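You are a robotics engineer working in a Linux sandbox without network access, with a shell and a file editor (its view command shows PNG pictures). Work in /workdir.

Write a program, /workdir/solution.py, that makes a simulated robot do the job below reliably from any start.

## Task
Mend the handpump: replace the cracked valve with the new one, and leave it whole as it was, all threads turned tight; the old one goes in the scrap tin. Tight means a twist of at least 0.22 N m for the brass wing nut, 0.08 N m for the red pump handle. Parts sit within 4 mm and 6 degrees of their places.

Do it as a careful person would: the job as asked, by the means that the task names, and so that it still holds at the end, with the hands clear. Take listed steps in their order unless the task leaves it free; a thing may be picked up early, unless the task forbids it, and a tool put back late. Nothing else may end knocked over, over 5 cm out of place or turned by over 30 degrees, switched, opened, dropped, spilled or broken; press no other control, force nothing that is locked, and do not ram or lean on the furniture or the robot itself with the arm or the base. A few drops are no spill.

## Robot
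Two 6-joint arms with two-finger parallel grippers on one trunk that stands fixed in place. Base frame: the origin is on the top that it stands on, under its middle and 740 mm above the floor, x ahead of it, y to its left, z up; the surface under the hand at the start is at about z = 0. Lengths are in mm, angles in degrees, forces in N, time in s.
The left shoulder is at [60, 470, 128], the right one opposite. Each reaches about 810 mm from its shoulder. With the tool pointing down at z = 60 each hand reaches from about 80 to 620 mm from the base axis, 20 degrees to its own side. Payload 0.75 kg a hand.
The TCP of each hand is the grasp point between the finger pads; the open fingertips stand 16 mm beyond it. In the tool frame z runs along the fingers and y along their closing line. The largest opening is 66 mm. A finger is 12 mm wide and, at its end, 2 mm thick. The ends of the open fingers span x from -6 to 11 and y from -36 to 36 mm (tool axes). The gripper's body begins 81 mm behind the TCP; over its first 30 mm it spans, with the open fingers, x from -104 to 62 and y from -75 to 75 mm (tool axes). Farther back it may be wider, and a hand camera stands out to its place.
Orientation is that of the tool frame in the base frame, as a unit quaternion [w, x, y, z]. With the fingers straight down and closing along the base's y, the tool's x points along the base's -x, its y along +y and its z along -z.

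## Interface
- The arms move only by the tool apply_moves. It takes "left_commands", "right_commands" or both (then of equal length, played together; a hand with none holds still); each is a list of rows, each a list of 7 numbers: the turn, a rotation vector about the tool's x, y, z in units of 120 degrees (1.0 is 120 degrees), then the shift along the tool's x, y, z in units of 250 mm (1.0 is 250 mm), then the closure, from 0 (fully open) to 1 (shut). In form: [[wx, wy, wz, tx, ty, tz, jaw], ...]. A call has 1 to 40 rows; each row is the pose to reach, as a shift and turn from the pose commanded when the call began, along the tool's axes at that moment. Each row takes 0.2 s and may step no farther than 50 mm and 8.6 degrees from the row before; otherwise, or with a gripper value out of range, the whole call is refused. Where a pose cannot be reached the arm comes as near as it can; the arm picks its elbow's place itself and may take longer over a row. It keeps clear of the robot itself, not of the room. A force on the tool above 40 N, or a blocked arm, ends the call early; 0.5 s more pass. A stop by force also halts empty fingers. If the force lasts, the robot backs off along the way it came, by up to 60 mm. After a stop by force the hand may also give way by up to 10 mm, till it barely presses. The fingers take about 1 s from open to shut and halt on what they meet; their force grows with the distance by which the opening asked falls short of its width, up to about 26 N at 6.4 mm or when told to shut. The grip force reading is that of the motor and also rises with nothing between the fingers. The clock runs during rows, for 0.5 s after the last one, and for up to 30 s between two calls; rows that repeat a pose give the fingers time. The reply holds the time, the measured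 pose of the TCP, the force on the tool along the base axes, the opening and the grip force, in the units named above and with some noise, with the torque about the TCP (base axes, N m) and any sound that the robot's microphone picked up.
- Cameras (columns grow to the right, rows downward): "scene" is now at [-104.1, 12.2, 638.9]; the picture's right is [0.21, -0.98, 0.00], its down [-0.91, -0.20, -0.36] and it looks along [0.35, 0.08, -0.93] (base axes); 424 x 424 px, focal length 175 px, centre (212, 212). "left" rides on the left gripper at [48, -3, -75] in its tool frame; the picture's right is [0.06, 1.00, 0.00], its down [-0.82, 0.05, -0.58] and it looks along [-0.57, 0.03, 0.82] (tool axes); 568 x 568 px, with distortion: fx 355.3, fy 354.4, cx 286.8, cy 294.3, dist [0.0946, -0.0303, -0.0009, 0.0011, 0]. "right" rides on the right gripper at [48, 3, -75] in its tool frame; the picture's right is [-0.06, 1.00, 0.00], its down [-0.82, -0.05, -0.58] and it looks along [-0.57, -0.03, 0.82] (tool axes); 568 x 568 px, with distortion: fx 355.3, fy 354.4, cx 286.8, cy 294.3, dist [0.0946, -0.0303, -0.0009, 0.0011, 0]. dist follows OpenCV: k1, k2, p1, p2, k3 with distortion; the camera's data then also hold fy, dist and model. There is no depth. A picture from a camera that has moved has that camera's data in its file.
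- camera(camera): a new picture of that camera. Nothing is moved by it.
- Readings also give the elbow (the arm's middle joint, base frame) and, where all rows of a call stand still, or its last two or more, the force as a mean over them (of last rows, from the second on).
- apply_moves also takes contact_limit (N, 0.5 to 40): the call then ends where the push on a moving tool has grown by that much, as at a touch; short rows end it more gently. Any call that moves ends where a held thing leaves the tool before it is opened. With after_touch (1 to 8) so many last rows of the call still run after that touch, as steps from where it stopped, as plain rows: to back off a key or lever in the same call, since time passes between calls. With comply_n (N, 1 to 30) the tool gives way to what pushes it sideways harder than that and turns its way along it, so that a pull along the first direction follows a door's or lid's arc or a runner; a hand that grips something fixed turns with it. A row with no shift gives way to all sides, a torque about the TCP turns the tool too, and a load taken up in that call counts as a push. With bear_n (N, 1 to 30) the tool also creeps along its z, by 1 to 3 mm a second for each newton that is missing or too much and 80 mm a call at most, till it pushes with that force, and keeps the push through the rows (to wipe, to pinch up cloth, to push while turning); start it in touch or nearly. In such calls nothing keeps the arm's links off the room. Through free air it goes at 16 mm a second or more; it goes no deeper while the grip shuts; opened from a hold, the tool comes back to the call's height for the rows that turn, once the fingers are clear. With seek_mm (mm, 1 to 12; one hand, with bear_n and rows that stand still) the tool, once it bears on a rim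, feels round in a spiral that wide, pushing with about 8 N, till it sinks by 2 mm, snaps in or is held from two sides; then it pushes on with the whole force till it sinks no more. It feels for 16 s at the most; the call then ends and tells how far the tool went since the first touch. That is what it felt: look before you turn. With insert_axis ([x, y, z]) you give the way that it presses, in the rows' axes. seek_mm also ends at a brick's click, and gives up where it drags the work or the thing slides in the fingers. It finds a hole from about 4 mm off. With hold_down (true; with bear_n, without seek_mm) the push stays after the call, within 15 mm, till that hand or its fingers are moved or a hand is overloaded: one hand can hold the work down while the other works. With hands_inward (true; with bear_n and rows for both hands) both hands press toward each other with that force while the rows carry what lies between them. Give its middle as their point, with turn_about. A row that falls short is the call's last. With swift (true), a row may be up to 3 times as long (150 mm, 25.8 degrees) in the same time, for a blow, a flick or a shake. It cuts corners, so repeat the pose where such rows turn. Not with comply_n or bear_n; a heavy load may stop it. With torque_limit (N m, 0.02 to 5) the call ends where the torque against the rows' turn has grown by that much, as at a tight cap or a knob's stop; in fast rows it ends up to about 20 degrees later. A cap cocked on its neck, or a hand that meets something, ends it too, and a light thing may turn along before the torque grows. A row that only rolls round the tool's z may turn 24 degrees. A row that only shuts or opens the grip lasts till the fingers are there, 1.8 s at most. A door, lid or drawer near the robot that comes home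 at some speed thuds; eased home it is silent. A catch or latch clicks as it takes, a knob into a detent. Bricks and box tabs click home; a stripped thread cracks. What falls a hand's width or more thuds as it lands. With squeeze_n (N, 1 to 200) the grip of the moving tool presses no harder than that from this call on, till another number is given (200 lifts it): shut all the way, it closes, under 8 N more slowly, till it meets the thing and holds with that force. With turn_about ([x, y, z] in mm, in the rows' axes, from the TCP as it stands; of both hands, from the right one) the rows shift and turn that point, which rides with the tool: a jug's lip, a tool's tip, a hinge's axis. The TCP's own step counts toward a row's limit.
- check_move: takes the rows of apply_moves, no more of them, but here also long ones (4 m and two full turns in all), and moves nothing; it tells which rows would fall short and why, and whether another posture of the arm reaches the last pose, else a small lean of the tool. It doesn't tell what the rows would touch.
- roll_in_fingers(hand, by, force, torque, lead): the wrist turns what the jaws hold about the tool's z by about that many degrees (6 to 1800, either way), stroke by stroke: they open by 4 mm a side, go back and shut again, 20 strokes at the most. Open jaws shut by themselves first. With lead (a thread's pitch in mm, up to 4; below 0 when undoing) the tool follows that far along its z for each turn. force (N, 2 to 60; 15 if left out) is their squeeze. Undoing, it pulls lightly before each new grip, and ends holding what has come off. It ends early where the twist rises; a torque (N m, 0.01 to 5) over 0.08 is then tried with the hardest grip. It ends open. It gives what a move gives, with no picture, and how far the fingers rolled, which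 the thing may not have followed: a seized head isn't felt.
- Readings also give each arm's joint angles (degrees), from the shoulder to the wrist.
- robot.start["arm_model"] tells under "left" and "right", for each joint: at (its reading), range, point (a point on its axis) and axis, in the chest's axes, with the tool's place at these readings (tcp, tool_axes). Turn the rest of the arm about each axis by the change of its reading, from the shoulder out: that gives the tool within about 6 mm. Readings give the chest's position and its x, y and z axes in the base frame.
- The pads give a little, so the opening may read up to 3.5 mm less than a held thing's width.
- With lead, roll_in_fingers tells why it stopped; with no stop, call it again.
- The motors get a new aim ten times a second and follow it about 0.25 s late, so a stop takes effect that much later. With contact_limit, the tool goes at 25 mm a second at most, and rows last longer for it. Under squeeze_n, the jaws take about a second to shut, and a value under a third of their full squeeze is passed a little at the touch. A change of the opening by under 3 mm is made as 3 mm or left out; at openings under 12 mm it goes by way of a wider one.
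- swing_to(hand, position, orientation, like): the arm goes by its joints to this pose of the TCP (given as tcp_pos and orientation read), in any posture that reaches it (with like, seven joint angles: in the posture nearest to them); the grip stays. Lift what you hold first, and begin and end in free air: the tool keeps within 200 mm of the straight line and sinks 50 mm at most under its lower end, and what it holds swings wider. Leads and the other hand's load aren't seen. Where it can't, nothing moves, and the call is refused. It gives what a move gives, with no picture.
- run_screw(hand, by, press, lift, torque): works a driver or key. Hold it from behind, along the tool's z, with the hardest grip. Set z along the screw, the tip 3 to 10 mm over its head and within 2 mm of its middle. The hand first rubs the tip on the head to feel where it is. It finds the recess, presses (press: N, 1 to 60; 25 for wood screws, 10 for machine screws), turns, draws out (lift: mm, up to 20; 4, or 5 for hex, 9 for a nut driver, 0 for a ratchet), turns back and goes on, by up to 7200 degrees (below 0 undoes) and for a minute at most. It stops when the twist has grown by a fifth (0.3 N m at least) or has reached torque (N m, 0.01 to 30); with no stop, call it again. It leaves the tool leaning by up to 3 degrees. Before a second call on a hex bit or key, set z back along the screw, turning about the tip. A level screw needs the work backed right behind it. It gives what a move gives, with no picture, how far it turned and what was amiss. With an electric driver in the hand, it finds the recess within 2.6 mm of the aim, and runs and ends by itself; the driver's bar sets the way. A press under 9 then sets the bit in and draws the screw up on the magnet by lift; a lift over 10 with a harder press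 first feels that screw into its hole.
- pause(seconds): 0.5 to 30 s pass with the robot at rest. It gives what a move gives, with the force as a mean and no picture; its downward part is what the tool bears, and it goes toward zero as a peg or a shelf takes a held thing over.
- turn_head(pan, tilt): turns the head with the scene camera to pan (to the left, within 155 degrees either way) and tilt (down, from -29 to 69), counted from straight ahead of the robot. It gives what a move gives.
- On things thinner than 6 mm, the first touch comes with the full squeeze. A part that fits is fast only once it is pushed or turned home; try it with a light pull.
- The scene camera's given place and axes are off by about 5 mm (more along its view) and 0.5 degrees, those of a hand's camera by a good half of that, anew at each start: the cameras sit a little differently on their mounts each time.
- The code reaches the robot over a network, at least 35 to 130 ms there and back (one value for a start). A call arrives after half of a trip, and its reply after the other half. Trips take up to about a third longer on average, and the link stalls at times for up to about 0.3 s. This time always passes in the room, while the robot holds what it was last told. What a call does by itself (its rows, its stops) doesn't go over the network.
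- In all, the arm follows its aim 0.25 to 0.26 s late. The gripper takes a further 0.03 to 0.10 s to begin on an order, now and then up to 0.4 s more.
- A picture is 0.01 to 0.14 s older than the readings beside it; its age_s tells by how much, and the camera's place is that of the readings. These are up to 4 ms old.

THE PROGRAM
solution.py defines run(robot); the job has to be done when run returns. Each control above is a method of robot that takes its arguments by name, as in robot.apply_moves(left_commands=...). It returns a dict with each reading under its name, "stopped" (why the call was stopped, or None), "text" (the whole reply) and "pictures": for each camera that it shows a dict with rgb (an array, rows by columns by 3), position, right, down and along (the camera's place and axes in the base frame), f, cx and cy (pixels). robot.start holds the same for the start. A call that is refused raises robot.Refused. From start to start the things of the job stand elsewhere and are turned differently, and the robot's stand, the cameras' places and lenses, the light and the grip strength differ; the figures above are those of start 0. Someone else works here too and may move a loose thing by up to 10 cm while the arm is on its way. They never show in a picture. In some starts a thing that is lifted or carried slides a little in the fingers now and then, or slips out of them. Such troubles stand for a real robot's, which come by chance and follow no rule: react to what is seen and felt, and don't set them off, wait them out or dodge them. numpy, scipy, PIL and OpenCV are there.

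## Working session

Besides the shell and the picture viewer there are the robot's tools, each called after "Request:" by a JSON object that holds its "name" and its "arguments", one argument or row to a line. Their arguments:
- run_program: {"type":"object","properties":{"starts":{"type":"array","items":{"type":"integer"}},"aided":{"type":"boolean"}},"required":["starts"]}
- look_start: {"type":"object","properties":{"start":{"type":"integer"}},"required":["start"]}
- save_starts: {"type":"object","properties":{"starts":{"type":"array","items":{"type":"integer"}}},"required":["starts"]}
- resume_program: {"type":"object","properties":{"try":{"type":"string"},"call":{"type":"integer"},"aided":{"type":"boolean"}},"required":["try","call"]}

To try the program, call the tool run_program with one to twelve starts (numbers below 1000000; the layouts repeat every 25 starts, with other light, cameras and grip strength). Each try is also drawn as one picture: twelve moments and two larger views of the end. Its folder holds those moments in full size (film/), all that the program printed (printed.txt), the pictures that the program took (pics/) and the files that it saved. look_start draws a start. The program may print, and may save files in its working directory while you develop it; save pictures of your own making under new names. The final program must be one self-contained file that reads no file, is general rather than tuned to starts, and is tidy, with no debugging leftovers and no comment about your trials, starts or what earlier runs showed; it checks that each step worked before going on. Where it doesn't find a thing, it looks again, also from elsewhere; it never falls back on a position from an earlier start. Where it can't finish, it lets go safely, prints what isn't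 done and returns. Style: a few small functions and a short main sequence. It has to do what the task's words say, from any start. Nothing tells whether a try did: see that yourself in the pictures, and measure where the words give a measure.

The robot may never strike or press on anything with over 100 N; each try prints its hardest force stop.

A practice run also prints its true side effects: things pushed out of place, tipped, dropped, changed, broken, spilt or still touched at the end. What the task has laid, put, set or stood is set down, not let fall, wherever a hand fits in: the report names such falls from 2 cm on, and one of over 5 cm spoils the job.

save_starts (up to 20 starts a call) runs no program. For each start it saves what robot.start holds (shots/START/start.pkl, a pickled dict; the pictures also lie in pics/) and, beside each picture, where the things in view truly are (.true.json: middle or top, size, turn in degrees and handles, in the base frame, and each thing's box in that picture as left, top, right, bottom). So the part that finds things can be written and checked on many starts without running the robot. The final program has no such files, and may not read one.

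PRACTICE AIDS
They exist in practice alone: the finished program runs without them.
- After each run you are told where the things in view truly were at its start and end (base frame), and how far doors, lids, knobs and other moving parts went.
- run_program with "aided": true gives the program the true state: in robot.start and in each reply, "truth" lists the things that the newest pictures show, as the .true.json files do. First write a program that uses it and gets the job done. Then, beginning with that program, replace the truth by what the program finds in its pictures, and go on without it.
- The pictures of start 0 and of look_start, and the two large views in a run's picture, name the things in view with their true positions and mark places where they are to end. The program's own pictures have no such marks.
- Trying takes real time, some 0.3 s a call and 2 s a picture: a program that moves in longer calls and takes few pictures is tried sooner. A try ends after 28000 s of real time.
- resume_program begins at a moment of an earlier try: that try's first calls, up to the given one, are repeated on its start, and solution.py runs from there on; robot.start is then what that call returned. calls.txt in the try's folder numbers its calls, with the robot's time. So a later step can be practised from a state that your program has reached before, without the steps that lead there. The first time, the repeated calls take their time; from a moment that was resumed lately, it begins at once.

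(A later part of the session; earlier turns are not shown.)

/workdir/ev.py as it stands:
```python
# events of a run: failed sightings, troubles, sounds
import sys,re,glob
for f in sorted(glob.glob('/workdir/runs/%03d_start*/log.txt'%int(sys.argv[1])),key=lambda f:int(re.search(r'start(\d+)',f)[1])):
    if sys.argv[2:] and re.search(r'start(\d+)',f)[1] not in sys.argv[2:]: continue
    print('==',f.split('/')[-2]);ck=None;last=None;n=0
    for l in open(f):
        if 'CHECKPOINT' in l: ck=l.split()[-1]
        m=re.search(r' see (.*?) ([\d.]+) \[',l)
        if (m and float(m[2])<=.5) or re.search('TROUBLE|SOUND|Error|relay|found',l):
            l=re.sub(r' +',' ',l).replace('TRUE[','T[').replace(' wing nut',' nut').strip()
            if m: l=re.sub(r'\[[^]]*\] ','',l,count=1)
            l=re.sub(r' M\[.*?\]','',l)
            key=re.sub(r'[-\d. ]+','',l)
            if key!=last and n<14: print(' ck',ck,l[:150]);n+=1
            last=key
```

Request:
{"name": "run_program", "arguments": {
  "starts": [65,66,67,68,69,70,71,72,73,74,75,88],
  "aided": false
}}

```text
start 65: the program ran to its end; ended at 2521 s after 2078 calls; force stops 0; side effects: none; picture: runs/037_start65/film.png
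truly, at the start (base frame, mm): new valve middle [205.0, 338.0, 11.0], turned -48.0 degrees; pump barrel middle [105.0, 80.0, 85.0], turned -90.0 degrees; pump head plate middle [130.0, 80.0, 141.0], turned -90.0 degrees; brass wing nut middle [130.0, 20.0, 158.0], turned -90.0 degrees; red pump handle middle [130.0, 80.0, 215.0], turned -90.0 degrees; cis scrap top [-6.0, -234.0, 4.0], turned -54.0 degrees; leaflet middle [411.0, 370.0, 133.0], turned -79.0 degrees; press ring middle [280.0, -160.0, 18.0], turned -98.0 degrees
truly, at the end (base frame, mm): pump barrel middle [106.0, 79.0, 85.0], turned -89.0 degrees; pump piston middle [130.0, 80.0, 130.0], turned -89.0 degrees; pump head plate middle [130.0, 81.0, 141.0], turned -91.0 degrees; brass wing nut middle [130.0, 140.0, 158.0], turned -176.0 degrees; brass wing nut middle [130.0, 20.0, 158.0], turned -154.0 degrees; red pump handle middle [130.0, 80.0, 215.0], turned -89.0 degrees; cracked valve middle [-6.0, -233.0, 15.0], turned 71.0 degrees; cis scrap top [-6.0, -233.0, 4.0], turned -54.0 degrees; leaflet middle [411.0, 370.0, 133.0], turned -79.0 degrees; press ring middle [280.0, -160.0, 18.0], turned -98.0 degrees
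t 2521.3

start 66: the program ran to its end; ended at 2153 s after 1697 calls; force stops 0; side effects: none; picture: runs/037_start66/film.png
truly, at the start (base frame, mm): new valve middle [72.0, 197.0, 11.0], turned 92.0 degrees; pump barrel middle [105.0, 80.0, 85.0], turned -90.0 degrees; pump piston middle [130.0, 80.0, 130.0], turned -90.0 degrees; pump head plate middle [130.0, 80.0, 141.0], turned -90.0 degrees; brass wing nut middle [130.0, 140.0, 158.0], turned -90.0 degrees; brass wing nut middle [130.0, 20.0, 158.0], turned -90.0 degrees; red pump handle middle [130.0, 80.0, 215.0], turned -90.0 degrees; cis scrap top [152.0, -214.0, 4.0], turned -112.0 degrees; leaflet middle [446.0, 307.0, 133.0], turned -97.0 degrees; scrap tin middle [152.0, -214.0, 15.0], turned -112.0 degrees; press ring middle [280.0, -160.0, 18.0], turned -98.0 degrees
truly, at the end (base frame, mm): pump barrel middle [106.0, 79.0, 85.0], turned -88.0 degrees; pump piston middle [130.0, 81.0, 130.0], turned -90.0 degrees; pump head plate middle [130.0, 81.0, 141.0], turned -90.0 degrees; brass wing nut middle [130.0, 140.0, 158.0], turned -135.0 degrees; brass wing nut middle [130.0, 20.0, 158.0], turned -121.0 degrees; red pump handle middle [130.0, 81.0, 215.0], turned -90.0 degrees; cracked valve middle [152.0, -216.0, 15.0], turned 79.0 degrees; cis scrap top [152.0, -214.0, 4.0], turned -112.0 degrees; press ring middle [280.0, -160.0, 18.0], turned -98.0 degrees; scrap tin middle [152.0, -214.0, 15.0], turned -112.0 degrees; leaflet middle [446.0, 307.0, 133.0], turned -97.0 degrees
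t 2153.2

start 67: the program ran to its end; ended at 2299 s after 1760 calls; force stops 0; side effects: none; picture: runs/037_start67/film.png
truly, at the start (base frame, mm): pump barrel middle [105.0, 80.0, 85.0], turned -90.0 degrees; pump head plate middle [130.0, 80.0, 141.0], turned -90.0 degrees; leaflet middle [304.0, 339.0, 133.0], turned -98.0 degrees; press ring middle [280.0, -160.0, 18.0], turned -98.0 degrees
truly, at the end (base frame, mm): pump barrel middle [105.0, 79.0, 85.0], turned -90.0 degrees; pump piston middle [130.0, 79.0, 130.0], turned -90.0 degrees; pump head plate middle [130.0, 80.0, 141.0], turned -90.0 degrees; brass wing nut middle [130.0, 140.0, 158.0], turned -136.0 degrees; brass wing nut middle [130.0, 20.0, 158.0], turned -124.0 degrees; red pump handle middle [130.0, 79.0, 215.0], turned -90.0 degrees; cracked valve middle [7.0, -197.0, 15.0], turned 80.0 degrees; cis scrap top [8.0, -186.0, 4.0], turned -72.0 degrees; leaflet middle [304.0, 339.0, 133.0], turned -98.0 degrees; press ring middle [280.0, -160.0, 18.0], turned -98.0 degrees
t 2298.7

start 68: the program ran to its end; ended at 2047 s after 1539 calls; force stops 0; side effects: none; picture: runs/037_start68/film.png
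truly, at the start (base frame, mm): new valve middle [339.0, 75.0, 11.0], turned 175.0 degrees; pump barrel middle [105.0, 80.0, 85.0], turned -90.0 degrees; pump piston middle [130.0, 80.0, 130.0], turned -90.0 degrees; pump head plate middle [130.0, 80.0, 141.0], turned -90.0 degrees; brass wing nut middle [130.0, 140.0, 158.0], turned -90.0 degrees; brass wing nut middle [130.0, 20.0, 158.0], turned -90.0 degrees; red pump handle middle [130.0, 80.0, 215.0], turned -90.0 degrees; cis scrap top [141.0, -187.0, 4.0], turned -119.0 degrees; leaflet middle [363.0, 408.0, 133.0], turned -81.0 degrees; press ring middle [280.0, -160.0, 18.0], turned -98.0 degrees
truly, at the end (base frame, mm): new valve middle [131.0, 82.0, 41.0], turned 17.0 degrees; pump barrel middle [138.0, -30.0, 31.0], turned 163.0 degrees; pump piston middle [403.0, -294.0, 80.0], turned -65.0 degrees; pump head plate middle [402.0, -294.0, 30.0], turned -92.0 degrees; brass wing nut middle [129.0, 213.0, 12.0], turned -162.0 degrees; brass wing nut middle [430.0, -166.0, 12.0], turned 178.0 degrees; red pump handle middle [403.0, -294.0, 164.0], turned -65.0 degrees; cracked valve middle [139.0, -190.0, 15.0], turned 70.0 degrees; cis scrap top [141.0, -187.0, 4.0], turned -119.0 degrees; leaflet middle [363.0, 408.0, 133.0], turned -81.0 degrees; press ring middle [289.0, -185.0, 18.0], turned -102.0 degrees; scrap tin middle [141.0, -187.0, 15.0], turned -119.0 degrees
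Stopped: the barrel cannot be seen in the hand. Not done: fit the barrel, fit the piston and the plate, turn the handle clear of the studs, screw on the left wing nut, screw on and tighten the right wing nut, tighten the left wing nut, make sure of the right wing nut, leave the handle as it was.
t 2047.3

start 69: the program ran to its end; ended at 2423 s after 1889 calls; force stops 0; side effects: none; picture: runs/037_start69/film.png
truly, at the start (base frame, mm): new valve middle [47.0, 222.0, 11.0], turned 118.0 degrees; pump barrel middle [105.0, 80.0, 85.0], turned -90.0 degrees; pump head plate middle [130.0, 80.0, 141.0], turned -90.0 degrees; red pump handle middle [130.0, 80.0, 215.0], turned -90.0 degrees; cis scrap top [166.0, -299.0, 4.0], turned -51.0 degrees; leaflet middle [352.0, 369.0, 133.0], turned -100.0 degrees; scrap tin middle [166.0, -299.0, 15.0], turned -51.0 degrees; press ring middle [280.0, -160.0, 18.0], turned -98.0 degrees
truly, at the end (base frame, mm): pump barrel middle [105.0, 80.0, 85.0], turned -90.0 degrees; pump piston middle [130.0, 78.0, 130.0], turned -91.0 degrees; pump head plate middle [129.0, 79.0, 141.0], turned -90.0 degrees; brass wing nut middle [130.0, 140.0, 158.0], turned -154.0 degrees; brass wing nut middle [130.0, 20.0, 158.0], turned -121.0 degrees; red pump handle middle [130.0, 78.0, 215.0], turned -91.0 degrees; cracked valve middle [164.0, -289.0, 15.0], turned 58.0 degrees; cis scrap top [166.0, -299.0, 4.0], turned -51.0 degrees; leaflet middle [352.0, 369.0, 133.0], turned -100.0 degrees; scrap tin middle [166.0, -299.0, 15.0], turned -51.0 degrees; press ring middle [280.0, -160.0, 18.0], turned -98.0 degrees
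t 2422.5

start 70: the program ran to its end; ended at 2171 s after 1767 calls; force stops 0; side effects: none; picture: runs/037_start70/film.png
truly, at the start (base frame, mm): pump barrel middle [105.0, 80.0, 85.0], turned -90.0 degrees; pump head plate middle [130.0, 80.0, 141.0], turned -90.0 degrees; leaflet middle [358.0, 343.0, 133.0], turned -99.0 degrees; press ring middle [280.0, -160.0, 18.0], turned -98.0 degrees; scrap tin middle [100.0, -227.0, 15.0], turned -122.0 degrees
truly, at the end (base frame, mm): pump barrel middle [105.0, 79.0, 85.0], turned -89.0 degrees; pump piston middle [130.0, 80.0, 130.0], turned -90.0 degrees; pump head plate middle [130.0, 81.0, 141.0], turned -91.0 degrees; brass wing nut middle [130.0, 140.0, 158.0], turned -136.0 degrees; brass wing nut middle [130.0, 20.0, 158.0], turned -122.0 degrees; red pump handle middle [130.0, 80.0, 215.0], turned -90.0 degrees; cracked valve middle [105.0, -221.0, 15.0], turned 69.0 degrees; cis scrap top [100.0, -227.0, 4.0], turned -122.0 degrees; leaflet middle [358.0, 343.0, 133.0], turned -99.0 degrees; press ring middle [280.0, -160.0, 18.0], turned -98.0 degrees; scrap tin middle [100.0, -227.0, 15.0], turned -122.0 degrees
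t 2171.2

start 71: the program ran to its end; ended at 2459 s after 1913 calls; force stops 0; side effects: none; picture: runs/037_start71/film.png
truly, at the start (base frame, mm): new valve middle [105.0, 259.0, 11.0], turned -119.0 degrees; pump barrel middle [105.0, 80.0, 85.0], turned -90.0 degrees; pump piston middle [130.0, 80.0, 130.0], turned -90.0 degrees; pump head plate middle [130.0, 80.0, 141.0], turned -90.0 degrees; brass wing nut middle [130.0, 140.0, 158.0], turned -90.0 degrees; brass wing nut middle [130.0, 20.0, 158.0], turned -90.0 degrees; red pump handle middle [130.0, 80.0, 215.0], turned -90.0 degrees; cis scrap top [139.0, -256.0, 4.0], turned -113.0 degrees; leaflet middle [351.0, 331.0, 133.0], turned -93.0 degrees; scrap tin middle [139.0, -256.0, 15.0], turned -113.0 degrees; press ring middle [280.0, -160.0, 18.0], turned -98.0 degrees
truly, at the end (base frame, mm): pump barrel middle [106.0, 79.0, 85.0], turned -89.0 degrees; pump piston middle [131.0, 78.0, 130.0], turned -91.0 degrees; pump head plate middle [130.0, 79.0, 141.0], turned -90.0 degrees; brass wing nut middle [130.0, 140.0, 158.0], turned -138.0 degrees; brass wing nut middle [130.0, 20.0, 158.0], turned -122.0 degrees; red pump handle middle [131.0, 78.0, 215.0], turned -91.0 degrees; cracked valve middle [136.0, -260.0, 15.0], turned 83.0 degrees; cis scrap top [142.0, -261.0, 4.0], turned -114.0 degrees; leaflet middle [351.0, 331.0, 133.0], turned -93.0 degrees; scrap tin middle [142.0, -261.0, 15.0], turned -114.0 degrees; press ring middle [280.0, -160.0, 18.0], turned -98.0 degrees
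t 2459.2

start 72: the program ran to its end; ended at 2086 s after 1682 calls; force stops 0; side effects: none; picture: runs/037_start72/film.png
truly, at the start (base frame, mm): new valve middle [102.0, 314.0, 11.0], turned 174.0 degrees; pump barrel middle [105.0, 80.0, 85.0], turned -90.0 degrees; pump head plate middle [130.0, 80.0, 141.0], turned -90.0 degrees; red pump handle middle [130.0, 80.0, 215.0], turned -90.0 degrees; cis scrap top [65.0, -227.0, 4.0], turned -104.0 degrees; leaflet middle [330.0, 341.0, 133.0], turned -102.0 degrees; press ring middle [280.0, -160.0, 18.0], turned -98.0 degrees
truly, at the end (base frame, mm): pump barrel middle [106.0, 79.0, 85.0], turned -89.0 degrees; pump piston middle [131.0, 80.0, 130.0], turned -89.0 degrees; pump head plate middle [130.0, 81.0, 141.0], turned -91.0 degrees; brass wing nut middle [130.0, 140.0, 158.0], turned -131.0 degrees; brass wing nut middle [130.0, 20.0, 158.0], turned -127.0 degrees; red pump handle middle [131.0, 80.0, 215.0], turned -89.0 degrees; cracked valve middle [65.0, -227.0, 15.0], turned 80.0 degrees; cis scrap top [64.0, -227.0, 4.0], turned -104.0 degrees; leaflet middle [330.0, 341.0, 133.0], turned -102.0 degrees; press ring middle [280.0, -160.0, 18.0], turned -98.0 degrees; scrap tin middle [64.0, -227.0, 15.0], turned -104.0 degrees
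t 2086.0

start 73: the program ran to its end; ended at 2271 s after 1795 calls; force stops 0; side effects: none; picture: runs/037_start73/film.png
truly, at the start (base frame, mm): new valve middle [7.0, 181.0, 11.0], turned -92.0 degrees; pump barrel middle [105.0, 80.0, 85.0], turned -90.0 degrees; pump piston middle [130.0, 80.0, 130.0], turned -90.0 degrees; pump head plate middle [130.0, 80.0, 141.0], turned -90.0 degrees; brass wing nut middle [130.0, 140.0, 158.0], turned -90.0 degrees; brass wing nut middle [130.0, 20.0, 158.0], turned -90.0 degrees; red pump handle middle [130.0, 80.0, 215.0], turned -90.0 degrees; cis scrap top [141.0, -258.0, 4.0], turned -66.0 degrees; leaflet middle [384.0, 265.0, 133.0], turned -100.0 degrees; scrap tin middle [141.0, -258.0, 15.0], turned -66.0 degrees; press ring middle [280.0, -160.0, 18.0], turned -98.0 degrees
truly, at the end (base frame, mm): pump barrel middle [105.0, 79.0, 85.0], turned -89.0 degrees; pump piston middle [130.0, 79.0, 130.0], turned -91.0 degrees; pump head plate middle [130.0, 80.0, 141.0], turned -91.0 degrees; brass wing nut middle [130.0, 140.0, 158.0], turned -134.0 degrees; brass wing nut middle [130.0, 20.0, 158.0], turned -130.0 degrees; red pump handle middle [129.0, 80.0, 215.0], turned -91.0 degrees; cracked valve middle [133.0, -257.0, 15.0], turned 12.0 degrees; cis scrap top [141.0, -258.0, 4.0], turned -66.0 degrees; leaflet middle [384.0, 265.0, 133.0], turned -100.0 degrees; scrap tin middle [141.0, -258.0, 15.0], turned -66.0 degrees; press ring middle [280.0, -160.0, 18.0], turned -98.0 degrees
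t 2271.4

start 74: the program ran to its end; ended at 1859 s after 1070 calls; force stops 0; side effects: none; picture: runs/037_start74/film.png
truly, at the start (base frame, mm): new valve middle [119.0, 271.0, 11.0], turned -120.0 degrees; pump barrel middle [105.0, 80.0, 85.0], turned -90.0 degrees; pump head plate middle [130.0, 80.0, 141.0], turned -90.0 degrees; brass wing nut middle [130.0, 140.0, 158.0], turned -90.0 degrees; brass wing nut middle [130.0, 20.0, 158.0], turned -90.0 degrees; red pump handle middle [130.0, 80.0, 215.0], turned -90.0 degrees; cis scrap top [45.0, -220.0, 4.0], turned -117.0 degrees; leaflet middle [359.0, 240.0, 133.0], turned -71.0 degrees; press ring middle [280.0, -160.0, 18.0], turned -98.0 degrees
truly, at the end (base frame, mm): pump barrel middle [105.0, 80.0, 85.0], turned -90.0 degrees; pump piston middle [130.0, 82.0, 131.0], turned -91.0 degrees; pump head plate middle [131.0, 81.0, 141.0], turned -90.0 degrees; brass wing nut middle [23.0, 248.0, 12.0], turned -123.0 degrees; brass wing nut middle [429.0, -168.0, 12.0], turned 178.0 degrees; red pump handle middle [130.0, 82.0, 215.0], turned -91.0 degrees; cracked valve middle [48.0, -218.0, 15.0], turned 59.0 degrees; cis scrap top [45.0, -220.0, 4.0], turned -117.0 degrees; leaflet middle [359.0, 240.0, 133.0], turned -71.0 degrees; press ring middle [280.0, -160.0, 18.0], turned -98.0 degrees; scrap tin middle [45.0, -220.0, 15.0], turned -117.0 degrees
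Stopped: no hand can get at the left wing nut. Not done: screw on the left wing nut, screw on and tighten the right wing nut, tighten the left wing nut, make sure of the right wing nut, leave the handle as it was.
t 1858.7

start 75: the program ran to its end; ended at 2158 s after 1725 calls; force stops 0; side effects: none; picture: runs/037_start75/film.png
truly, at the start (base frame, mm): new valve middle [65.0, 251.0, 11.0], turned -73.0 degrees; pump barrel middle [105.0, 80.0, 85.0], turned -90.0 degrees; pump head plate middle [130.0, 80.0, 141.0], turned -90.0 degrees; red pump handle middle [130.0, 80.0, 215.0], turned -90.0 degrees; cis scrap top [20.0, -144.0, 4.0], turned -77.0 degrees; leaflet middle [411.0, 381.0, 133.0], turned -81.0 degrees
truly, at the end (base frame, mm): pump barrel middle [105.0, 78.0, 85.0], turned -89.0 degrees; pump piston middle [131.0, 78.0, 130.0], turned -90.0 degrees; pump head plate middle [130.0, 79.0, 141.0], turned -91.0 degrees; brass wing nut middle [130.0, 140.0, 158.0], turned -139.0 degrees; brass wing nut middle [130.0, 20.0, 158.0], turned -127.0 degrees; red pump handle middle [131.0, 78.0, 215.0], turned -90.0 degrees; cracked valve middle [19.0, -147.0, 15.0], turned 88.0 degrees; cis scrap top [20.0, -144.0, 4.0], turned -77.0 degrees; leaflet middle [411.0, 381.0, 133.0], turned -81.0 degrees; press ring middle [280.0, -160.0, 18.0], turned -98.0 degrees
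t 2157.8

start 88: the program ran to its end; ended at 2301 s after 1846 calls; force stops 0; side effects: none; picture: runs/037_start88/film.png
truly, at the start (base frame, mm): new valve middle [35.0, 109.0, 11.0], turned 136.0 degrees; pump barrel middle [105.0, 80.0, 85.0], turned -90.0 degrees; pump piston middle [130.0, 80.0, 130.0], turned -90.0 degrees; pump head plate middle [130.0, 80.0, 141.0], turned -90.0 degrees; brass wing nut middle [130.0, 140.0, 158.0], turned -90.0 degrees; brass wing nut middle [130.0, 20.0, 158.0], turned -90.0 degrees; red pump handle middle [130.0, 80.0, 215.0], turned -90.0 degrees; cis scrap top [35.0, -218.0, 4.0], turned -80.0 degrees; leaflet middle [378.0, 382.0, 133.0], turned -79.0 degrees; press ring middle [280.0, -160.0, 18.0], turned -98.0 degrees
truly, at the end (base frame, mm): pump barrel middle [106.0, 79.0, 85.0], turned -88.0 degrees; pump piston middle [131.0, 80.0, 130.0], turned -89.0 degrees; pump head plate middle [130.0, 81.0, 141.0], turned -91.0 degrees; brass wing nut middle [130.0, 140.0, 158.0], turned -126.0 degrees; brass wing nut middle [130.0, 20.0, 158.0], turned -121.0 degrees; red pump handle middle [131.0, 80.0, 215.0], turned -89.0 degrees; cracked valve middle [36.0, -213.0, 15.0], turned 99.0 degrees; cis scrap top [35.0, -218.0, 4.0], turned -80.0 degrees; leaflet middle [378.0, 382.0, 133.0], turned -79.0 degrees; press ring middle [280.0, -160.0, 18.0], turned -98.0 degrees; scrap tin middle [35.0, -218.0, 15.0], turned -80.0 degrees
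t 2301.2
```

```bash
cd /workdir; python3 ev.py 37 | cut -c1-150; ./lg 37 74 "take left|place left|see left wing|TROUBLE" 150 | grep -v "yaw.*14[0-9]\.\|15[0-9]\.[0-9]\] yaw" | head -20
```

```text
== 037_start65
 ck 0 358.6 c250 SOUND heard thud
 ck 0 358.6 c250 TROUBLE the left nut slipped from the left hand p[ 5.9 137.1 92.8] side 20 lean 48 F[1.3, -0.6, 0.7] w0.0/22.9
 ck 0 368.4 c256 found left nut ([ -1. 135.3 -0.1] yaw 169.7 tilt 0.0) None
 ck 0 391.2 c268 TROUBLE the left nut slipped from the left hand p[ 1.4 136.9 44.5] side 19 lean 49 F[0.2, 0.0, 1.2] w31.2/0.1
 ck 0 392.6 c270 found left nut ([ -2. 135.3 -0.5] yaw 108.4 tilt 0.0) None
 ck 7 1074.4 c787 TROUBLE the barrel slipped from the left hand p[ 42.3 -152.6 143.1] side 20 lean 21 F[0.4, -0.3, 0.4] w0.0/24.0
 ck 7 1082.2 c793 found barrel ([ 43.4 -151.2 0. ] yaw 87.5 tilt 0.0) None
 ck 7 1153.0 c848 see barrel 0.50 ([-2.2 -2.3 52.2] yaw 0.1 tilt 3.0) None
 ck 7 1153.0 c848 TROUBLE the barrel cannot be seen in the hand p[ -0.2 -1.4 156.3] side 55 lean 21 F[-0.9, -0.6, 9.1] w55.8/28.1
 ck 7 1169.8 c860 see barrel 0.14 ([ 5.3 -1.6 56.7] yaw -0.8 tilt 0.5) None
 ck 7 1182.3 c868 found barrel ([ 189.9 -176.9 29. ] yaw -104.5 tilt 90.4) None
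 ck 7 1261.7 c919 see barrel 0.36 ([ 0.9 -6.9 56.1] yaw 0.3 tilt 0.7) None
 ck 7 1261.7 c919 TROUBLE the barrel cannot be seen in the hand p[ -0.6 -1.4 155. ] side 56 lean 21 F[1.4, -2.5, -4.2] w56.1/28.6
 ck 7 1292.9 c940 see barrel 0.11 ([ 192.7 -156.5 -0. ] yaw -7.4 tilt 0.1) None
== 037_start66
 ck 6 988.1 c709 see new valve 0.05 ([-58.6 116.6 0.1] yaw 1.3 tilt 0.1) None
 ck 6 988.1 c710 found new valve ([-73.5 170.2 1.2] yaw -0.7 tilt 0.0) None
== 037_start67
 ck 6 1134.8 c815 see new valve 0.46 ([ 0.4 6.3 29.6] yaw -68.8 tilt 0.1) None
 ck 6 1134.8 c815 TROUBLE the new valve is not in its seat p[ 2.2 -0.9 53.6] side 2 lean 27 F[1.0, 0.0, 2.7] w39.8/0.0
== 037_start68
 ck 7 1108.5 c805 see barrel 0.14 ([ 45.7 -136.8 -0.5] yaw -39.0 tilt 0.1) None
 ck 7 1116.2 c810 found barrel ([ 77.5 -195.2 28.9] yaw 169.8 tilt 89.6) None
 ck 7 1320.0 c962 TROUBLE the spout does not point the right way p[ 1.3 1. 139.9] side 56 lean 21 F[-0.5, 1.7, -1.0] w65.9/0.1
 ck 7 1782.9 c1341 see barrel 0.36 ([ 9.8 1. 57.5] yaw 0.0 tilt 4.6) None
 ck 7 1782.9 c1341 TROUBLE the barrel cannot be seen in the hand p[ 1.3 -1.2 156.6] side 56 lean 21 F[-0.2, 0.1, -6.8] w56.4/31.9
 ck 7 1815.2 c1365 see barrel 0.07 ([ 20.4 202.1 -0.1] yaw -0.9 tilt 0.1) None
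 ck 7 1821.0 c1369 found barrel ([ 36.7 220.6 -0.3] yaw 61.0 tilt 0.0) None
 ck 7 1946.9 c1468 TROUBLE the spout does not point the right way p[ -1.7 -2.8 139.2] side 54 lean 21 F[0.1, 0.7, -0.2] w65.9/0.0
 ck 7 2031.2 c1531 see barrel 0.44 ([-1.5 -3.4 56.7] yaw 0.4 tilt 3.0) None
 ck 7 2031.2 c1531 TROUBLE the barrel cannot be seen in the hand p[ 0.5 -0.8 156.2] side 55 lean 21 F[-0.3, -1.1, 8.3] w55.9/28.7
== 037_start69
 ck 2 893.0 c638 TROUBLE the piston slipped from the right hand p[ -3.7 -1.4 312.8] side -64 lean 55 F[-0.1, -1.9, 0.1] w0.0/23.1
 ck 2 924.0 c664 found piston ([-0.7 1.8 50.3] yaw 28.4 tilt 0.0) None
 ck 6 1115.5 c817 see new valve 0.18 ([-88.2 132. 0.5] yaw -2.0 tilt 0.2) None
 ck 6 1115.5 c818 found new valve ([-138.5 128.6 0.9] yaw 0.4 tilt 0.0) None
 ck 6 1222.3 c885 see new valve 0.45 ([ 1.5 9.5 29.8] yaw -59.1 tilt 0.0) None
 ck 6 1222.3 c885 TROUBLE the new valve is not in its seat p[ 2.3 -3.2 55.1] side 3 lean 27 F[-1.5, -1.1, 2.5] w39.2/0.1
== 037_start70
== 037_start71
 ck 7 1137.7 c812 SOUND heard thud
 ck 7 1137.7 c812 TROUBLE the barrel slipped from the left hand p[ 19.2 -71.6 278.8] side 40 lean 21 F[-0.4, 0.3, -1.0] w0.0/20.5
 ck 7 1139.3 c814 found barrel ([ -30.2 -149. 28. ] yaw 94.6 tilt 89.2) None
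== 037_start72
== 037_start73
== 037_start74
 ck 10 1387.8 c1034 found left nut ([-107.5 168.1 -0. ] yaw 55.9 tilt 0.0) None
 ck 10 1387.8 c1034 TROUBLE no hand can get at the left nut p[ 41.6 229.5 258.2] side -179 lean 4 F[1.3, -0.8, 2.2] w59.7/0.0
 ck 10 1387.8 c1041 found left nut ([-107.3 166.1 -0. ] yaw 57.0 tilt 0.0) None
 ck 10 1387.8 c1041 TROUBLE no hand can get at the left nut p[ 41.6 229.5 258.2] side -179 lean 4 F[1.3, -0.8, 2.2] w59.7/0.0
 ck 10 1387.8 c1048 found left nut ([-107.3 166.2 -0. ] yaw 55.7 tilt 0.0) None
 ck 10 1387.8 c1048 TROUBLE no hand can get at the left nut p[ 41.6 229.5 258.2] side -179 lean 4 F[1.3, -0.8, 2.2] w59.7/0.0
 ck 10 1387.8 c1055 found left nut ([-107.2 166.3 -0. ] yaw 55.8 tilt 0.0) None
 ck 10 1387.8 c1055 TROUBLE no hand can get at the left nut p[ 41.6 229.5 258.2] side -179 lean 4 F[1.3, -0.8, 2.2] w59.7/0.0
 ck 10 1387.8 c1062 found left nut ([-107.2 166.3 -0. ] yaw 56.0 tilt 0.0) None
 ck 10 1387.8 c1062 TROUBLE no hand can get at the left nut p[ 41.6 229.5 258.2] side -179 lean 4 F[1.3, -0.8, 2.2] w59.7/0.0
 ck 10 1387.8 c1069 found left nut ([-107.4 166.3 -0. ] yaw 57.3 tilt 0.0) None
 ck 10 1387.8 c1069 TROUBLE no hand can get at the left nut p[ 41.6 229.5 258.2] side -179 lean 4 F[1.3, -0.8, 2.2] w59.7/0.0
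== 037_start75
 ck 6 989.4 c719 see new valve 0.00 ([-65.4 171. 0.3] yaw -0.0 tilt 0.0) None
 ck 6 995.7 c723 found new valve ([-31.7 229.1 0.2] yaw 2.2 tilt 0.0) None
== 037_start88
 ck 6 1046.2 c762 see new valve 0.32 ([-101.7 45.9 0.5] yaw 2.5 tilt 0.2) None
 ck 6 1046.2 c763 found new valve ([-128.1 88.9 1.5] yaw -0.3 tilt 0.0) None
82.6 c67 see left nut 0.84 [0.07 -0.09 0.14 -0.46 0.04 0.54] ([-0. 59.5 147.5] yaw 90.1 t0.1) None
85.0 c69 see left nut 0.70 [0. -0.07 -2.09 -0.3 0.6 0.2 ] ([-0.6 59.7 147.7] yaw 88.0 t0.1) None
96.4 c77 see left nut 0.66 [0.03 -0.02 2.19 0.26 0.55 -0.75] ([-0.3 59.4 147.8] yaw -176.6 t0.0) None
107.8 c84 see left nut 0.70 [-0.01 0.04 3.29 0.02 -0.15 -0.23] ([-0.1 60. 148.2] yaw -81.5 t0.0) None
118.8 c91 see left nut 0.75 [0.05 0.03 -4.23 -0.43 -0.19 -0.16] ([-0.4 59.8 148.4] yaw 0.4 t0.1) None
130.1 c98 see left nut 0.69 [-0.04 0.01 -6.35 -0.29 0.46 -0.15] ([-0.4 59.7 149. ] yaw 87.1 t0.0) None
141.3 c105 see left nut 0.78 [0.04 -0. 3.84 0.27 0.47 -0.43] ([-0.3 59.5 149. ] yaw -176.0 t0.0) None
152.7 c112 see left nut 0.70 [0.04 0.08 -3.88 0.56 -0.74 -0.31] ([-0.7 59.4 149.3] yaw -88.7 t0.1) None
164.2 c120 see left nut 0.76 [0.03 0.04 1.43 -0.32 -0.4 -0.43] ([-0.3 59.6 149.8] yaw 6.5 t0.1) None
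175.4 c127 see left nut 0.71 [-0.03 -0.03 -2.64 -0.44 0.49 -0.75] ([-0.4 59.5 149.9] yaw 92.7 t0.0) None
186.2 c134 see left nut 0.75 [0.01 -0.03 1.34 2.92 0.24 -1.13] ([-2.9 59.5 149.3] yaw -174.1 t0.0) None
208.9 c149 see left nut 0.72 [0.03 -0.06 -3.65 -0.22 -0.36 -0.38] ([-0.2 59.6 151. ] yaw 1.5 t0.1) None
340.2 c236 see left nut 0.71 [0.03 0.03 -2.79 0.33 -0.71 -1.02] ([-0.7 59.6 154. ] yaw -87.7 t0.0) None
364.7 c254 place left nut 10.24 ([-100. 165. 0.] yaw 60.2 t0.0) p[-97.3 169.7 20.5] side 60 lean 48
387.7 c274 see left nut 0.80 [0.59 -0.04 -2.84 -1.66 3.29 0.18] ([-107.9 166.6 0.2] yaw 56.6 t0.6) None
1387.8 c1034 TROUBLE no hand can get at the left nut p[41.6 229.5 258.2] side -179 lean 4 F[1.3, -0.8, 2.2] w59.7/0.0
1387.8 c1041 TROUBLE no hand can get at the left nut p[41.6 229.5 258.2] side -179 lean 4 F[1.3, -0.8, 2.2] w59.7/0.0
1387.8 c1048 TROUBLE no hand can get at the left nut p[41.6 229.5 258.2] side -179 lean 4 F[1.3, -0.8, 2.2] w59.7/0.0
1387.8 c1055 TROUBLE no hand can get at the left nut p[41.6 229.5 258.2] side -179 lean 4 F[1.3, -0.8, 2.2] w59.7/0.0
1387.8 c1062 TROUBLE no hand can get at the left nut p[41.6 229.5 258.2] side -179 lean 4 F[1.3, -0.8, 2.2] w59.7/0.0
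```

View /workdir/runs/037_start68/film.png

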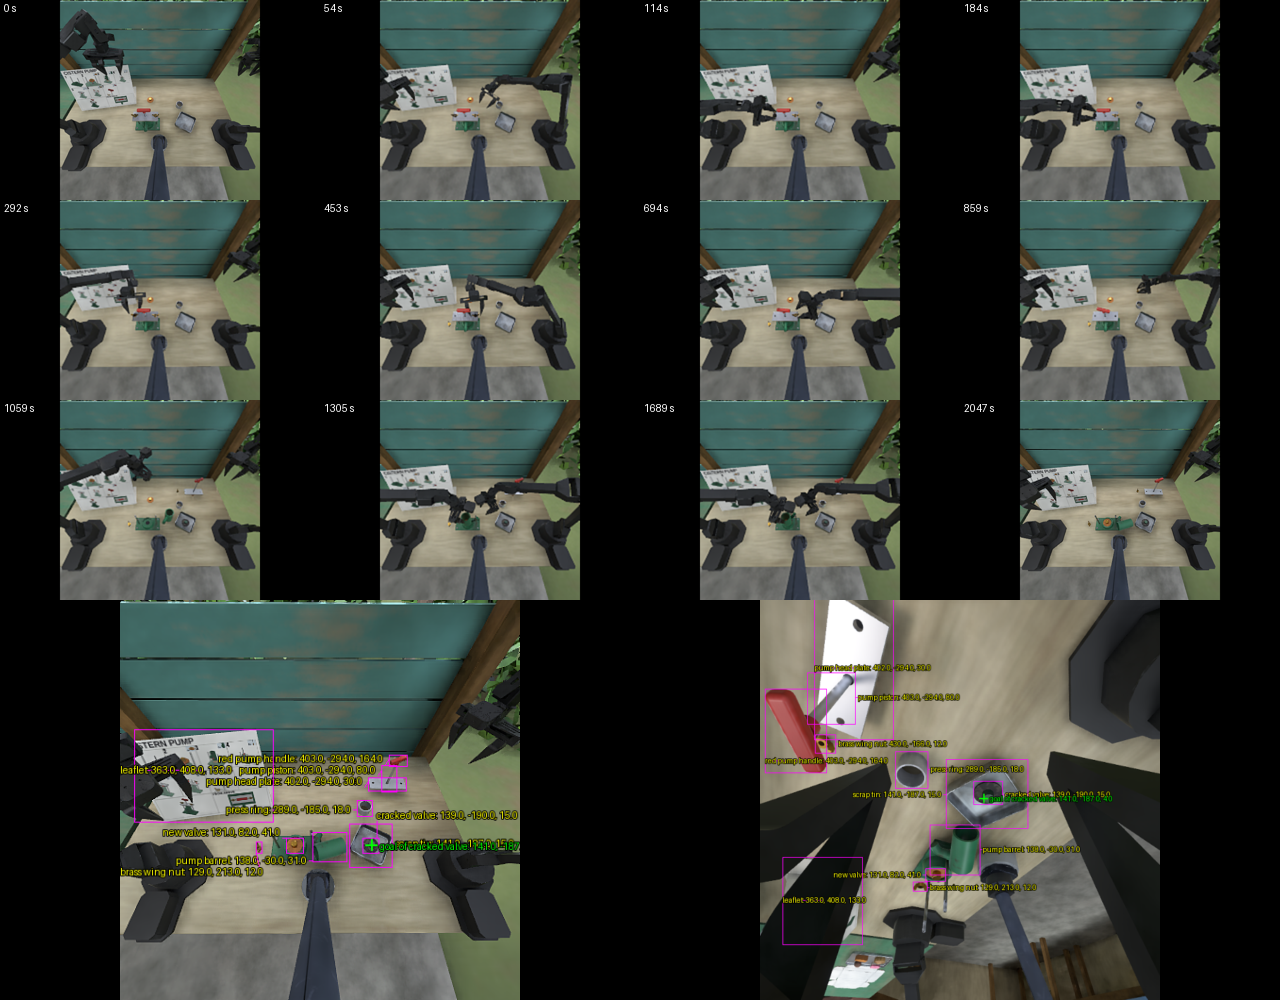

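```bash
cd /workdir; ./lg 37 68 "take|place|see barrel|found|spout|grip b|insert|TROUBLE|SOUND|PIC" 135 7 8 | sed -E 's/ None//; s/^([0-9]+)\.[0-9] c[0-9]+/\1/; s/see barrel ([0-9.]+) \[[^]]*\]/see \1/; s/grip barrel 57.00 \[[^]]*\]/grip/; s/F\[[^]]*\] M\[[^]]*\]//' | awk '/PIC/{p=$3;next}{print $0, "#" p}' | head -75
```

```text
1099 take barrel left 20.21 0 p[45.2 -149.3 99.4] side 20 lean 21 #
1108 see 0.14 ([45.7 -136.8 -0.5] yaw -39.0 t0.1) #114
1116 found barrel ([77.5 -195.2 28.9] yaw 169.8 t89.6) #116
1116 take barrel right -20.86 32 p[126. -202.8 37.4] side -9 lean 45 #116
1139 see 0.66 ([77. -196.6 29.5] yaw 172.2 t90.1) #117
1146 grip barrel 57 [0.4 0.02 -0.16 -2.02 -1.29 -1.42] p[124.1 -204.1 39. ] side -8 lean 46 F[-1.7, -1.3, 13.1] M[-0.44, -0.34,  #117
1146 place barrel 12.00 ([215. -130. 0.] yaw 60.0 t0.0) p[208.4 -123.1 47.7] side 135 lean 45 #117
1173 see 0.66 ([218. -127.1 1.1] yaw 60.3 t0.2) #118
1180 take barrel left 19.46 0 p[218.2 -127.5 100.8] side 115 lean 21 #118
1186 see 0.72 ([217.9 -125.2 -0.4] yaw 64.4 t0.2) #119
1192 grip barrel 57 [-0.17 -0.21 -0.1 -0.76 -0.57 1.52] p[217.8 -125.5 95.7] side 119 lean 21 F[0.1, 1.9, 3.3] M[0.0, 0.02, 0.05 #119
1210 see 0.75 ([0.7 -2.1 52.2] yaw -0.3 t0.1) #120
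1217 see 0.71 ([0.2 -0.8 43.7] yaw -0.2 t0.4) #121
1220 see 0.72 ([-0.7 -0.3 42.8] yaw 0.2 t0.2) #122
1228 see 0.73 ([0.5 -0.5 44.6] yaw -0.0 t0.2) #123
1236 see 0.72 ([0.8 -3.2 35.2] yaw 1.0 t0.7) #124
1236 insert barrel (0, 0) ([-0. -4.5 36. ] yaw -0.3 t1.4) #124
1238 see 0.69 ([1. -2.1 35.2] yaw -4.3 t0.5) #125
1240 spout 0.85 ([-0.2 -0.6 34.5] yaw 52.5 t0.2) #126
1247 grip barrel 57 [0.39 0.22 -0.23 1.46 0.65 -0.08] p[1.1 -0.2 139.9] side 72 lean 21  w5 #126
1252 spout 0.81 ([0.8 -0.2 34.6] yaw 57.4 t0.2) #127
1256 grip barrel 57 [-0.13 -0.1 0.38 -0.38 -1.18 -0.26] p[-0.2 -0.5 140.5] side 73 lean 21  #127
1261 spout 0.82 ([0.3 1.1 34.7] yaw 54.1 t0.1) #128
1266 grip barrel 57 [0.09 -0.3 -0.08 -1.11 -0.65 0.83] p[-1. -0.4 139.7] side 72 lean 21  w #128
1271 spout 0.82 ([-0.2 0.7 34.5] yaw 45.1 t0.3) #129
1277 grip barrel 57 [0.03 -0.12 0.35 -0.95 -1.06 -0.4 ] p[-1.4 -0.1 140.6] side 72 lean 21  #129
1282 spout 0.85 ([0.2 0.5 34.8] yaw 53.6 t0.2) #130
1287 grip barrel 57 [-0.07 0.05 -0.31 0.19 -0.4 -0.04] p[-0.5 0.1 140. ] side 73 lean 21  w57 #130
1292 spout 0.83 ([0.7 0.6 34.7] yaw 52.9 t0.2) #131
1297 grip barrel 57 [0.02 0.11 -0.32 -0.39 0.74 -0.56] p[0.7 0.1 140.5] side 73 lean 21  w #131
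1301 spout 0.83 ([0.6 0.9 34.7] yaw 52.2 t0.2) #132
1306 grip barrel 57 [-0.22 -0.08 -0.12 0.26 -0.85 0.46] p[-0.3 0.9 139.7] side 74 lean 21  #132
1311 spout 0.84 ([0.8 0.5 34.7] yaw 45.2 t0.1) #133
1316 grip barrel 57 [-0.09 0.13 -0.05 -1.19 -0.51 -0.05] p[-0.5 -1. 139.7] side 73 lean 21 F[0.6, 2.1, 4.0] M[-0.03, -0.03, 0.11 #133
1320 TROUBLE the spout does not point the right way p[1.3 1. 139.9] side 56 lean 21 F[-0.5, 1.7, -1.0] w65.9/0.1 #133
1327 take barrel left 4.66 32 p[1.1 4.6 134.3] side 79 lean 42 #133
1338 see 0.74 ([0.8 0.5 34.9] yaw 40.6 t0.1) #134
1344 grip barrel 57 [0.24 -0.05 -0.04 -0.74 0.82 0.45] p[0.8 1.8 134.9] side 90 lean 42   #134
1344 place barrel 12.00 ([80. 120. 0.] yaw -0.0 t0.0) p[81. 120.9 100. ] side 50 lean 42 #134
1362 see 0.63 ([79.1 115. -0.7] yaw 0.1 t0.1) #135
1367 take barrel left 20.12 0 p[78.9 114.7 99.1] side 55 lean 21 #135
1374 see 0.69 ([78.8 115.2 -0. ] yaw 1.4 t0.1) #136
1377 grip barrel 57 [0.1 -0.02 -0.21 0.02 -0.31 -0.81] p[78.9 115. 100.1] side 56 lean 21   #136
1395 see 0.69 ([0.4 0.4 54.7] yaw -0.1 t0.5) #137
1397 see 0.71 ([0.8 0. 42.8] yaw 0.3 t0.5) #138
1405 see 0.77 ([1.9 -0.8 44. ] yaw 0.2 t0.5) #139
1412 see 0.81 ([0.4 0.7 43.5] yaw 0.1 t0.2) #140
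1422 see 0.69 ([-0.4 -1. 35.6] yaw 0.4 t0.6) #141
1422 insert barrel (0, 0) ([-0.9 -1.8 35.5] yaw 0.3 t0.7) #141
1424 see 0.73 ([-1.2 0.5 35.4] yaw -0.9 t0.3) #142
1425 spout 0.83 ([-1. -0.1 34.7] yaw 53.7 t0.1) #143
1431 grip barrel 57 [-0.2 -0.1 -0.03 1.22 0.99 0.29] p[0.2 0.4 140. ] side 74 lean 21  w #143
1436 spout 0.80 ([0.9 -0. 34.4] yaw 63.5 t0.0) #144
1441 grip barrel 57 [-0. -0.13 0.19 -0.01 -1.03 0.93] p[-0.3 -0.3 138.7] side 73 lean 21  #144
1446 spout 0.83 ([1.1 0.9 34.7] yaw 58.2 t0.1) #145
1451 grip barrel 57 [0.25 -0.09 0.15 -0.88 -1.31 -0.82] p[-0.3 0.7 140.7] side 72 lean 21  #145
1456 spout 0.82 ([0.9 0.9 34.8] yaw 54.0 t0.0) #146
1461 grip barrel 57 [0.07 0.27 -0.17 -0.94 -0.04 -0.9 ] p[0.1 -0.2 140.9] side 73 lean 21 F[0.0, 0.3, 1.2] M[-0.1, -0.04, -0.02 #146
1466 spout 0.87 ([0.4 -0.4 34.7] yaw 54.4 t0.1) #147
1470 grip barrel 57 [-0.26 -0.34 -0.6 -0.24 0.1 -1.33] p[-0.1 -0.6 141.2] side 73 lean 21 F[-0.9, 1.9, 3.2] M[-0.03, -0.1, 0.07 #147
1475 spout 0.85 ([1.2 -0.8 34.9] yaw 60.6 t0.1) #148
1481 grip barrel 57 [0.12 0.43 -0.02 0.96 0.64 -0.57] p[1.6 -1.3 141.3] side 72 lean 21  w #148
1486 spout 0.83 ([0.5 -0.1 34.4] yaw 52.2 t0.3) #149
1490 grip barrel 57 [-0.26 -0.26 -0.18 -0.46 0.15 0.64] p[-0.2 -1.4 139.4] side 73 lean 21 F[-0.4, 0.1, 4.8] M[0.07, -0.11, 0.0 #149
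1495 spout 0.82 ([1.1 0.6 34.8] yaw 57.2 t0.2) #150
1499 grip barrel 57 [-0.13 -0.19 -0.04 -0.76 0.58 0.19] p[0.7 -0.7 139.9] side 73 lean 21  #150
1503 TROUBLE the spout does not point the right way p[1.1 -0.8 140.3] side 54 lean 21 F[-1.6, 1.1, 0.0] w65.9/0.1 #150
1509 take barrel left 3.07 32 p[-1.9 3. 134.2] side 81 lean 42 #150
1518 see 0.90 ([-1. -0.6 34.9] yaw 52.8 t0.3) #151
1525 grip barrel 57 [-0.06 0.39 0.25 0.11 1.24 0.29] p[-0. 1.8 133.9] side 93 lean 42  w56. #151
1525 place barrel 12.00 ([80. 120. 0.] yaw -0.0 t0.0) p[81.5 121.9 99.1] side 40 lean 42 #151
1545 see 0.69 ([65.1 105.1 -0.7] yaw -5.6 t0.1) #152
1550 take barrel left 20.21 0 p[64.8 104.8 99. ] side 49 lean 21 #152
1556 see 0.68 ([64.6 105.2 -0.1] yaw -2.3 t0.2) #153
1562 grip barrel 57 [-0.1 -0.04 0.11 -0.21 -0.07 0.07] p[63.8 104.7 99.6] side 53 lean 21 F[0.5, 0.8, 2.7] M[-0.01, -0.17, 0.06 #153
```

```bash
cd /workdir; for s in 65 66 67 69 70 71 72 73 75 88; do echo -n "$s: "; ./lg 37 $s "spout" 200 | sed -E 's/.*spout ([0-9.]+) .*yaw ([-0-9.]+) .*/\1:\2/' | tr '\n' ' '; ./lg 37 $s "insert barrel" | wc -l; done; ./lg 37 65 "take|place|see barrel|found|spout|grip b|insert|TROUBLE|SOUND|PIC" 135 7 8 | sed -E 's/ None//; s/^([0-9]+)\.[0-9] c[0-9]+/\1/; s/see barrel ([0-9.]+) \[[^]]*\]/see \1/; s/grip barrel 57.00 \[[^]]*\]/grip/; s/F\[[^]]*\] M\[[^]]*\]//' | awk '/PIC/{p=$3;next}{print $0, "#" p}' | head -60
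```

```text
65: 0.72:1.3 1
66: 0.77:1.6 1
67: 0.74:0.2 1
69: 0.77:0.1 1
70: 0.77:1.0 1
71: 0.75:1.0 1
72: 0.77:1.2 1
73: 0.78:1.1 1
75: 0.77:1.8 1
88: 0.76:1.0 1
1059 take barrel left 20.23 0 p[41.8 -153.1 99.8] side 21 lean 21 #
1067 see 0.79 ([41.9 -152.2 -0.1] yaw -34.4 t0.1) #119
1072 grip barrel 57 [0.05 -0.26 -0.18 0.18 1.26 0.66] p[41.8 -152.5 98. ] side 20 lean 21 F[-0.7, 3.6, 2.9] M[-0.07, -0.11, 0.08 #119
1074 TROUBLE the barrel slipped from the left hand p[42.3 -152.6 143.1] side 20 lean 21  w0 #119
1082 found barrel ([43.4 -151.2 0. ] yaw 87.5 t0.0) #121
1082 take barrel left 8.16 28 p[43.1 -151.3 99.7] side 28 lean 21 #121
1093 see 0.59 ([44.4 -149.8 -0.2] yaw 84.6 t0.2) #122
1097 grip barrel 57 [-0.21 -0.09 0.33 0.79 0.74 -0.75] p[45.1 -149.2 98.9] side 24 lean 21 F[2.4, -0.7, 8.2] M[0.27, 0.03, -0.16 #122
1097 place barrel 12.00 ([140. -40. 0.] yaw 30.0 t0.0) p[140.8 -40.5 99.1] side -30 lean 21 #122
1115 see 0.74 ([140.1 -39.9 -0.4] yaw 29.9 t0.1) #123
1122 take barrel left 19.84 0 p[140. -40.3 99.3] side 85 lean 21 #123
1128 see 0.65 ([140.9 -40.9 -0.1] yaw 30.5 t0.2) #124
1133 grip barrel 57 [0.09 -0.31 0.28 -0.19 -1.76 0.14] p[139.5 -41.4 98.8] side 85 lean 21  #124
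1153 see 0.50 ([-2.2 -2.3 52.2] yaw 0.1 t3.0) #125
1153 TROUBLE the barrel cannot be seen in the hand p[-0.2 -1.4 156.3] side 55 lean 21  w55. #125
1164 take barrel left 20.87 0 p[2.9 -1.7 156.9] side 55 lean 21 #125
1169 see 0.14 ([5.3 -1.6 56.7] yaw -0.8 t0.5) #126
1182 found barrel ([189.9 -176.9 29. ] yaw -104.5 t90.4) #129
1182 take barrel left 6.89 31 p[203.3 -129.5 36.9] side 74 lean 45 #129
1196 see 0.77 ([191.7 -177. 29.1] yaw -104.1 t90.3) #130
1200 grip barrel 57 [0.26 -0.35 -0.12 0.14 -1.03 0.62] p[204. -128.9 35. ] side 74 lean 46 F[-0.2, -2.2, 2.5] M[-0.19, -0.13, -0 #130
1200 place barrel 12.00 ([215. -130. 0.] yaw 90.0 t0.0) p[209. -128.3 49.6] side 165 lean 45 #130
1226 see 0.74 ([224.9 -136.2 -0.1] yaw 83.8 t0.3) #131
1235 take barrel left 19.60 0 p[225.2 -136.4 99.6] side 139 lean 21 #131
1241 see 0.62 ([225.2 -136.8 0.3] yaw 84.5 t0.5) #132
1246 grip barrel 57 [0.26 0.13 0.07 -0.89 -0.98 -1.01] p[226.2 -137.4 99.5] side 140 lean 21 F[1.4, 0.3, 4.8] M[0.02, 0.15, 0.01 #132
1261 see 0.36 ([0.9 -6.9 56.1] yaw 0.3 t0.7) #133
1261 TROUBLE the barrel cannot be seen in the hand p[-0.6 -1.4 155. ] side 56 lean 21   #133
1271 place barrel 12.00 ([195. -158. 0.] yaw -0.0 t0.0) p[194.1 -158.7 99.3] side 55 lean 21 #133
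1292 see 0.11 ([192.7 -156.5 -0. ] yaw -7.4 t0.1) #134
1297 found barrel ([207.3 -146.6 -0.5] yaw 9.2 t0.0) #136
1297 take barrel left 18.93 0 p[207.1 -147. 99.2] side 64 lean 21 #136
1304 see 0.72 ([208.7 -144.5 0.1] yaw 9.1 t0.4) #137
1310 grip barrel 57 [0.06 -0.07 0.06 0.55 -0.64 1.22] p[207.8 -143.5 98.3] side 64 lean 21 F[2.2, -2.9, 0.3] M[0.08, -0.02, -0.0 #137
1312 TROUBLE the left hand met something p[176.5 -122.3 110.9] side 34 lean 18  w57.3/32 #137
1314 place barrel 12.00 ([215. -130. 0.] yaw -0.0 t0.0) p[215.5 -129.8 98.2] side 54 lean 21 #137
1327 see 0.73 ([215.8 -129.4 -0.1] yaw 1.6 t0.3) #138
1327 take barrel left 18.76 0 p[215.6 -129.7 99.6] side 57 lean 21 #138
1329 see 0.75 ([216.2 -129.2 -0.1] yaw 1.5 t0.3) #139
1333 grip barrel 57 [-0.2 0.06 0.24 -0.5 -0.29 -0.39] p[214.5 -128.9 100.8] side 57 lean 21 F[3.3, -2.6, 2.4] M[0.18, 0.23, -0.0 #139
1348 see 0.81 ([0.4 -0.7 56.1] yaw -0.1 t0.6) #140
1356 see 0.83 ([0.7 -1.7 45. ] yaw 0.2 t0.4) #141
1363 see 0.83 ([0.9 0.9 43. ] yaw -0.1 t0.2) #142
1364 see 0.87 ([0.5 0.3 43.5] yaw 0.1 t0.1) #143
1369 see 0.81 ([0.4 -2.8 35.6] yaw 0.5 t0.3) #144
1369 insert barrel (0, 0) ([0.2 -3.3 35.5] yaw 0.2 t0.6) #144
1370 see 0.80 ([0.1 -2.2 35.5] yaw 0.6 t0.5) #145
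1371 spout 0.72 ([-0. -2.1 35.1] yaw 1.3 t0.0) #146
```

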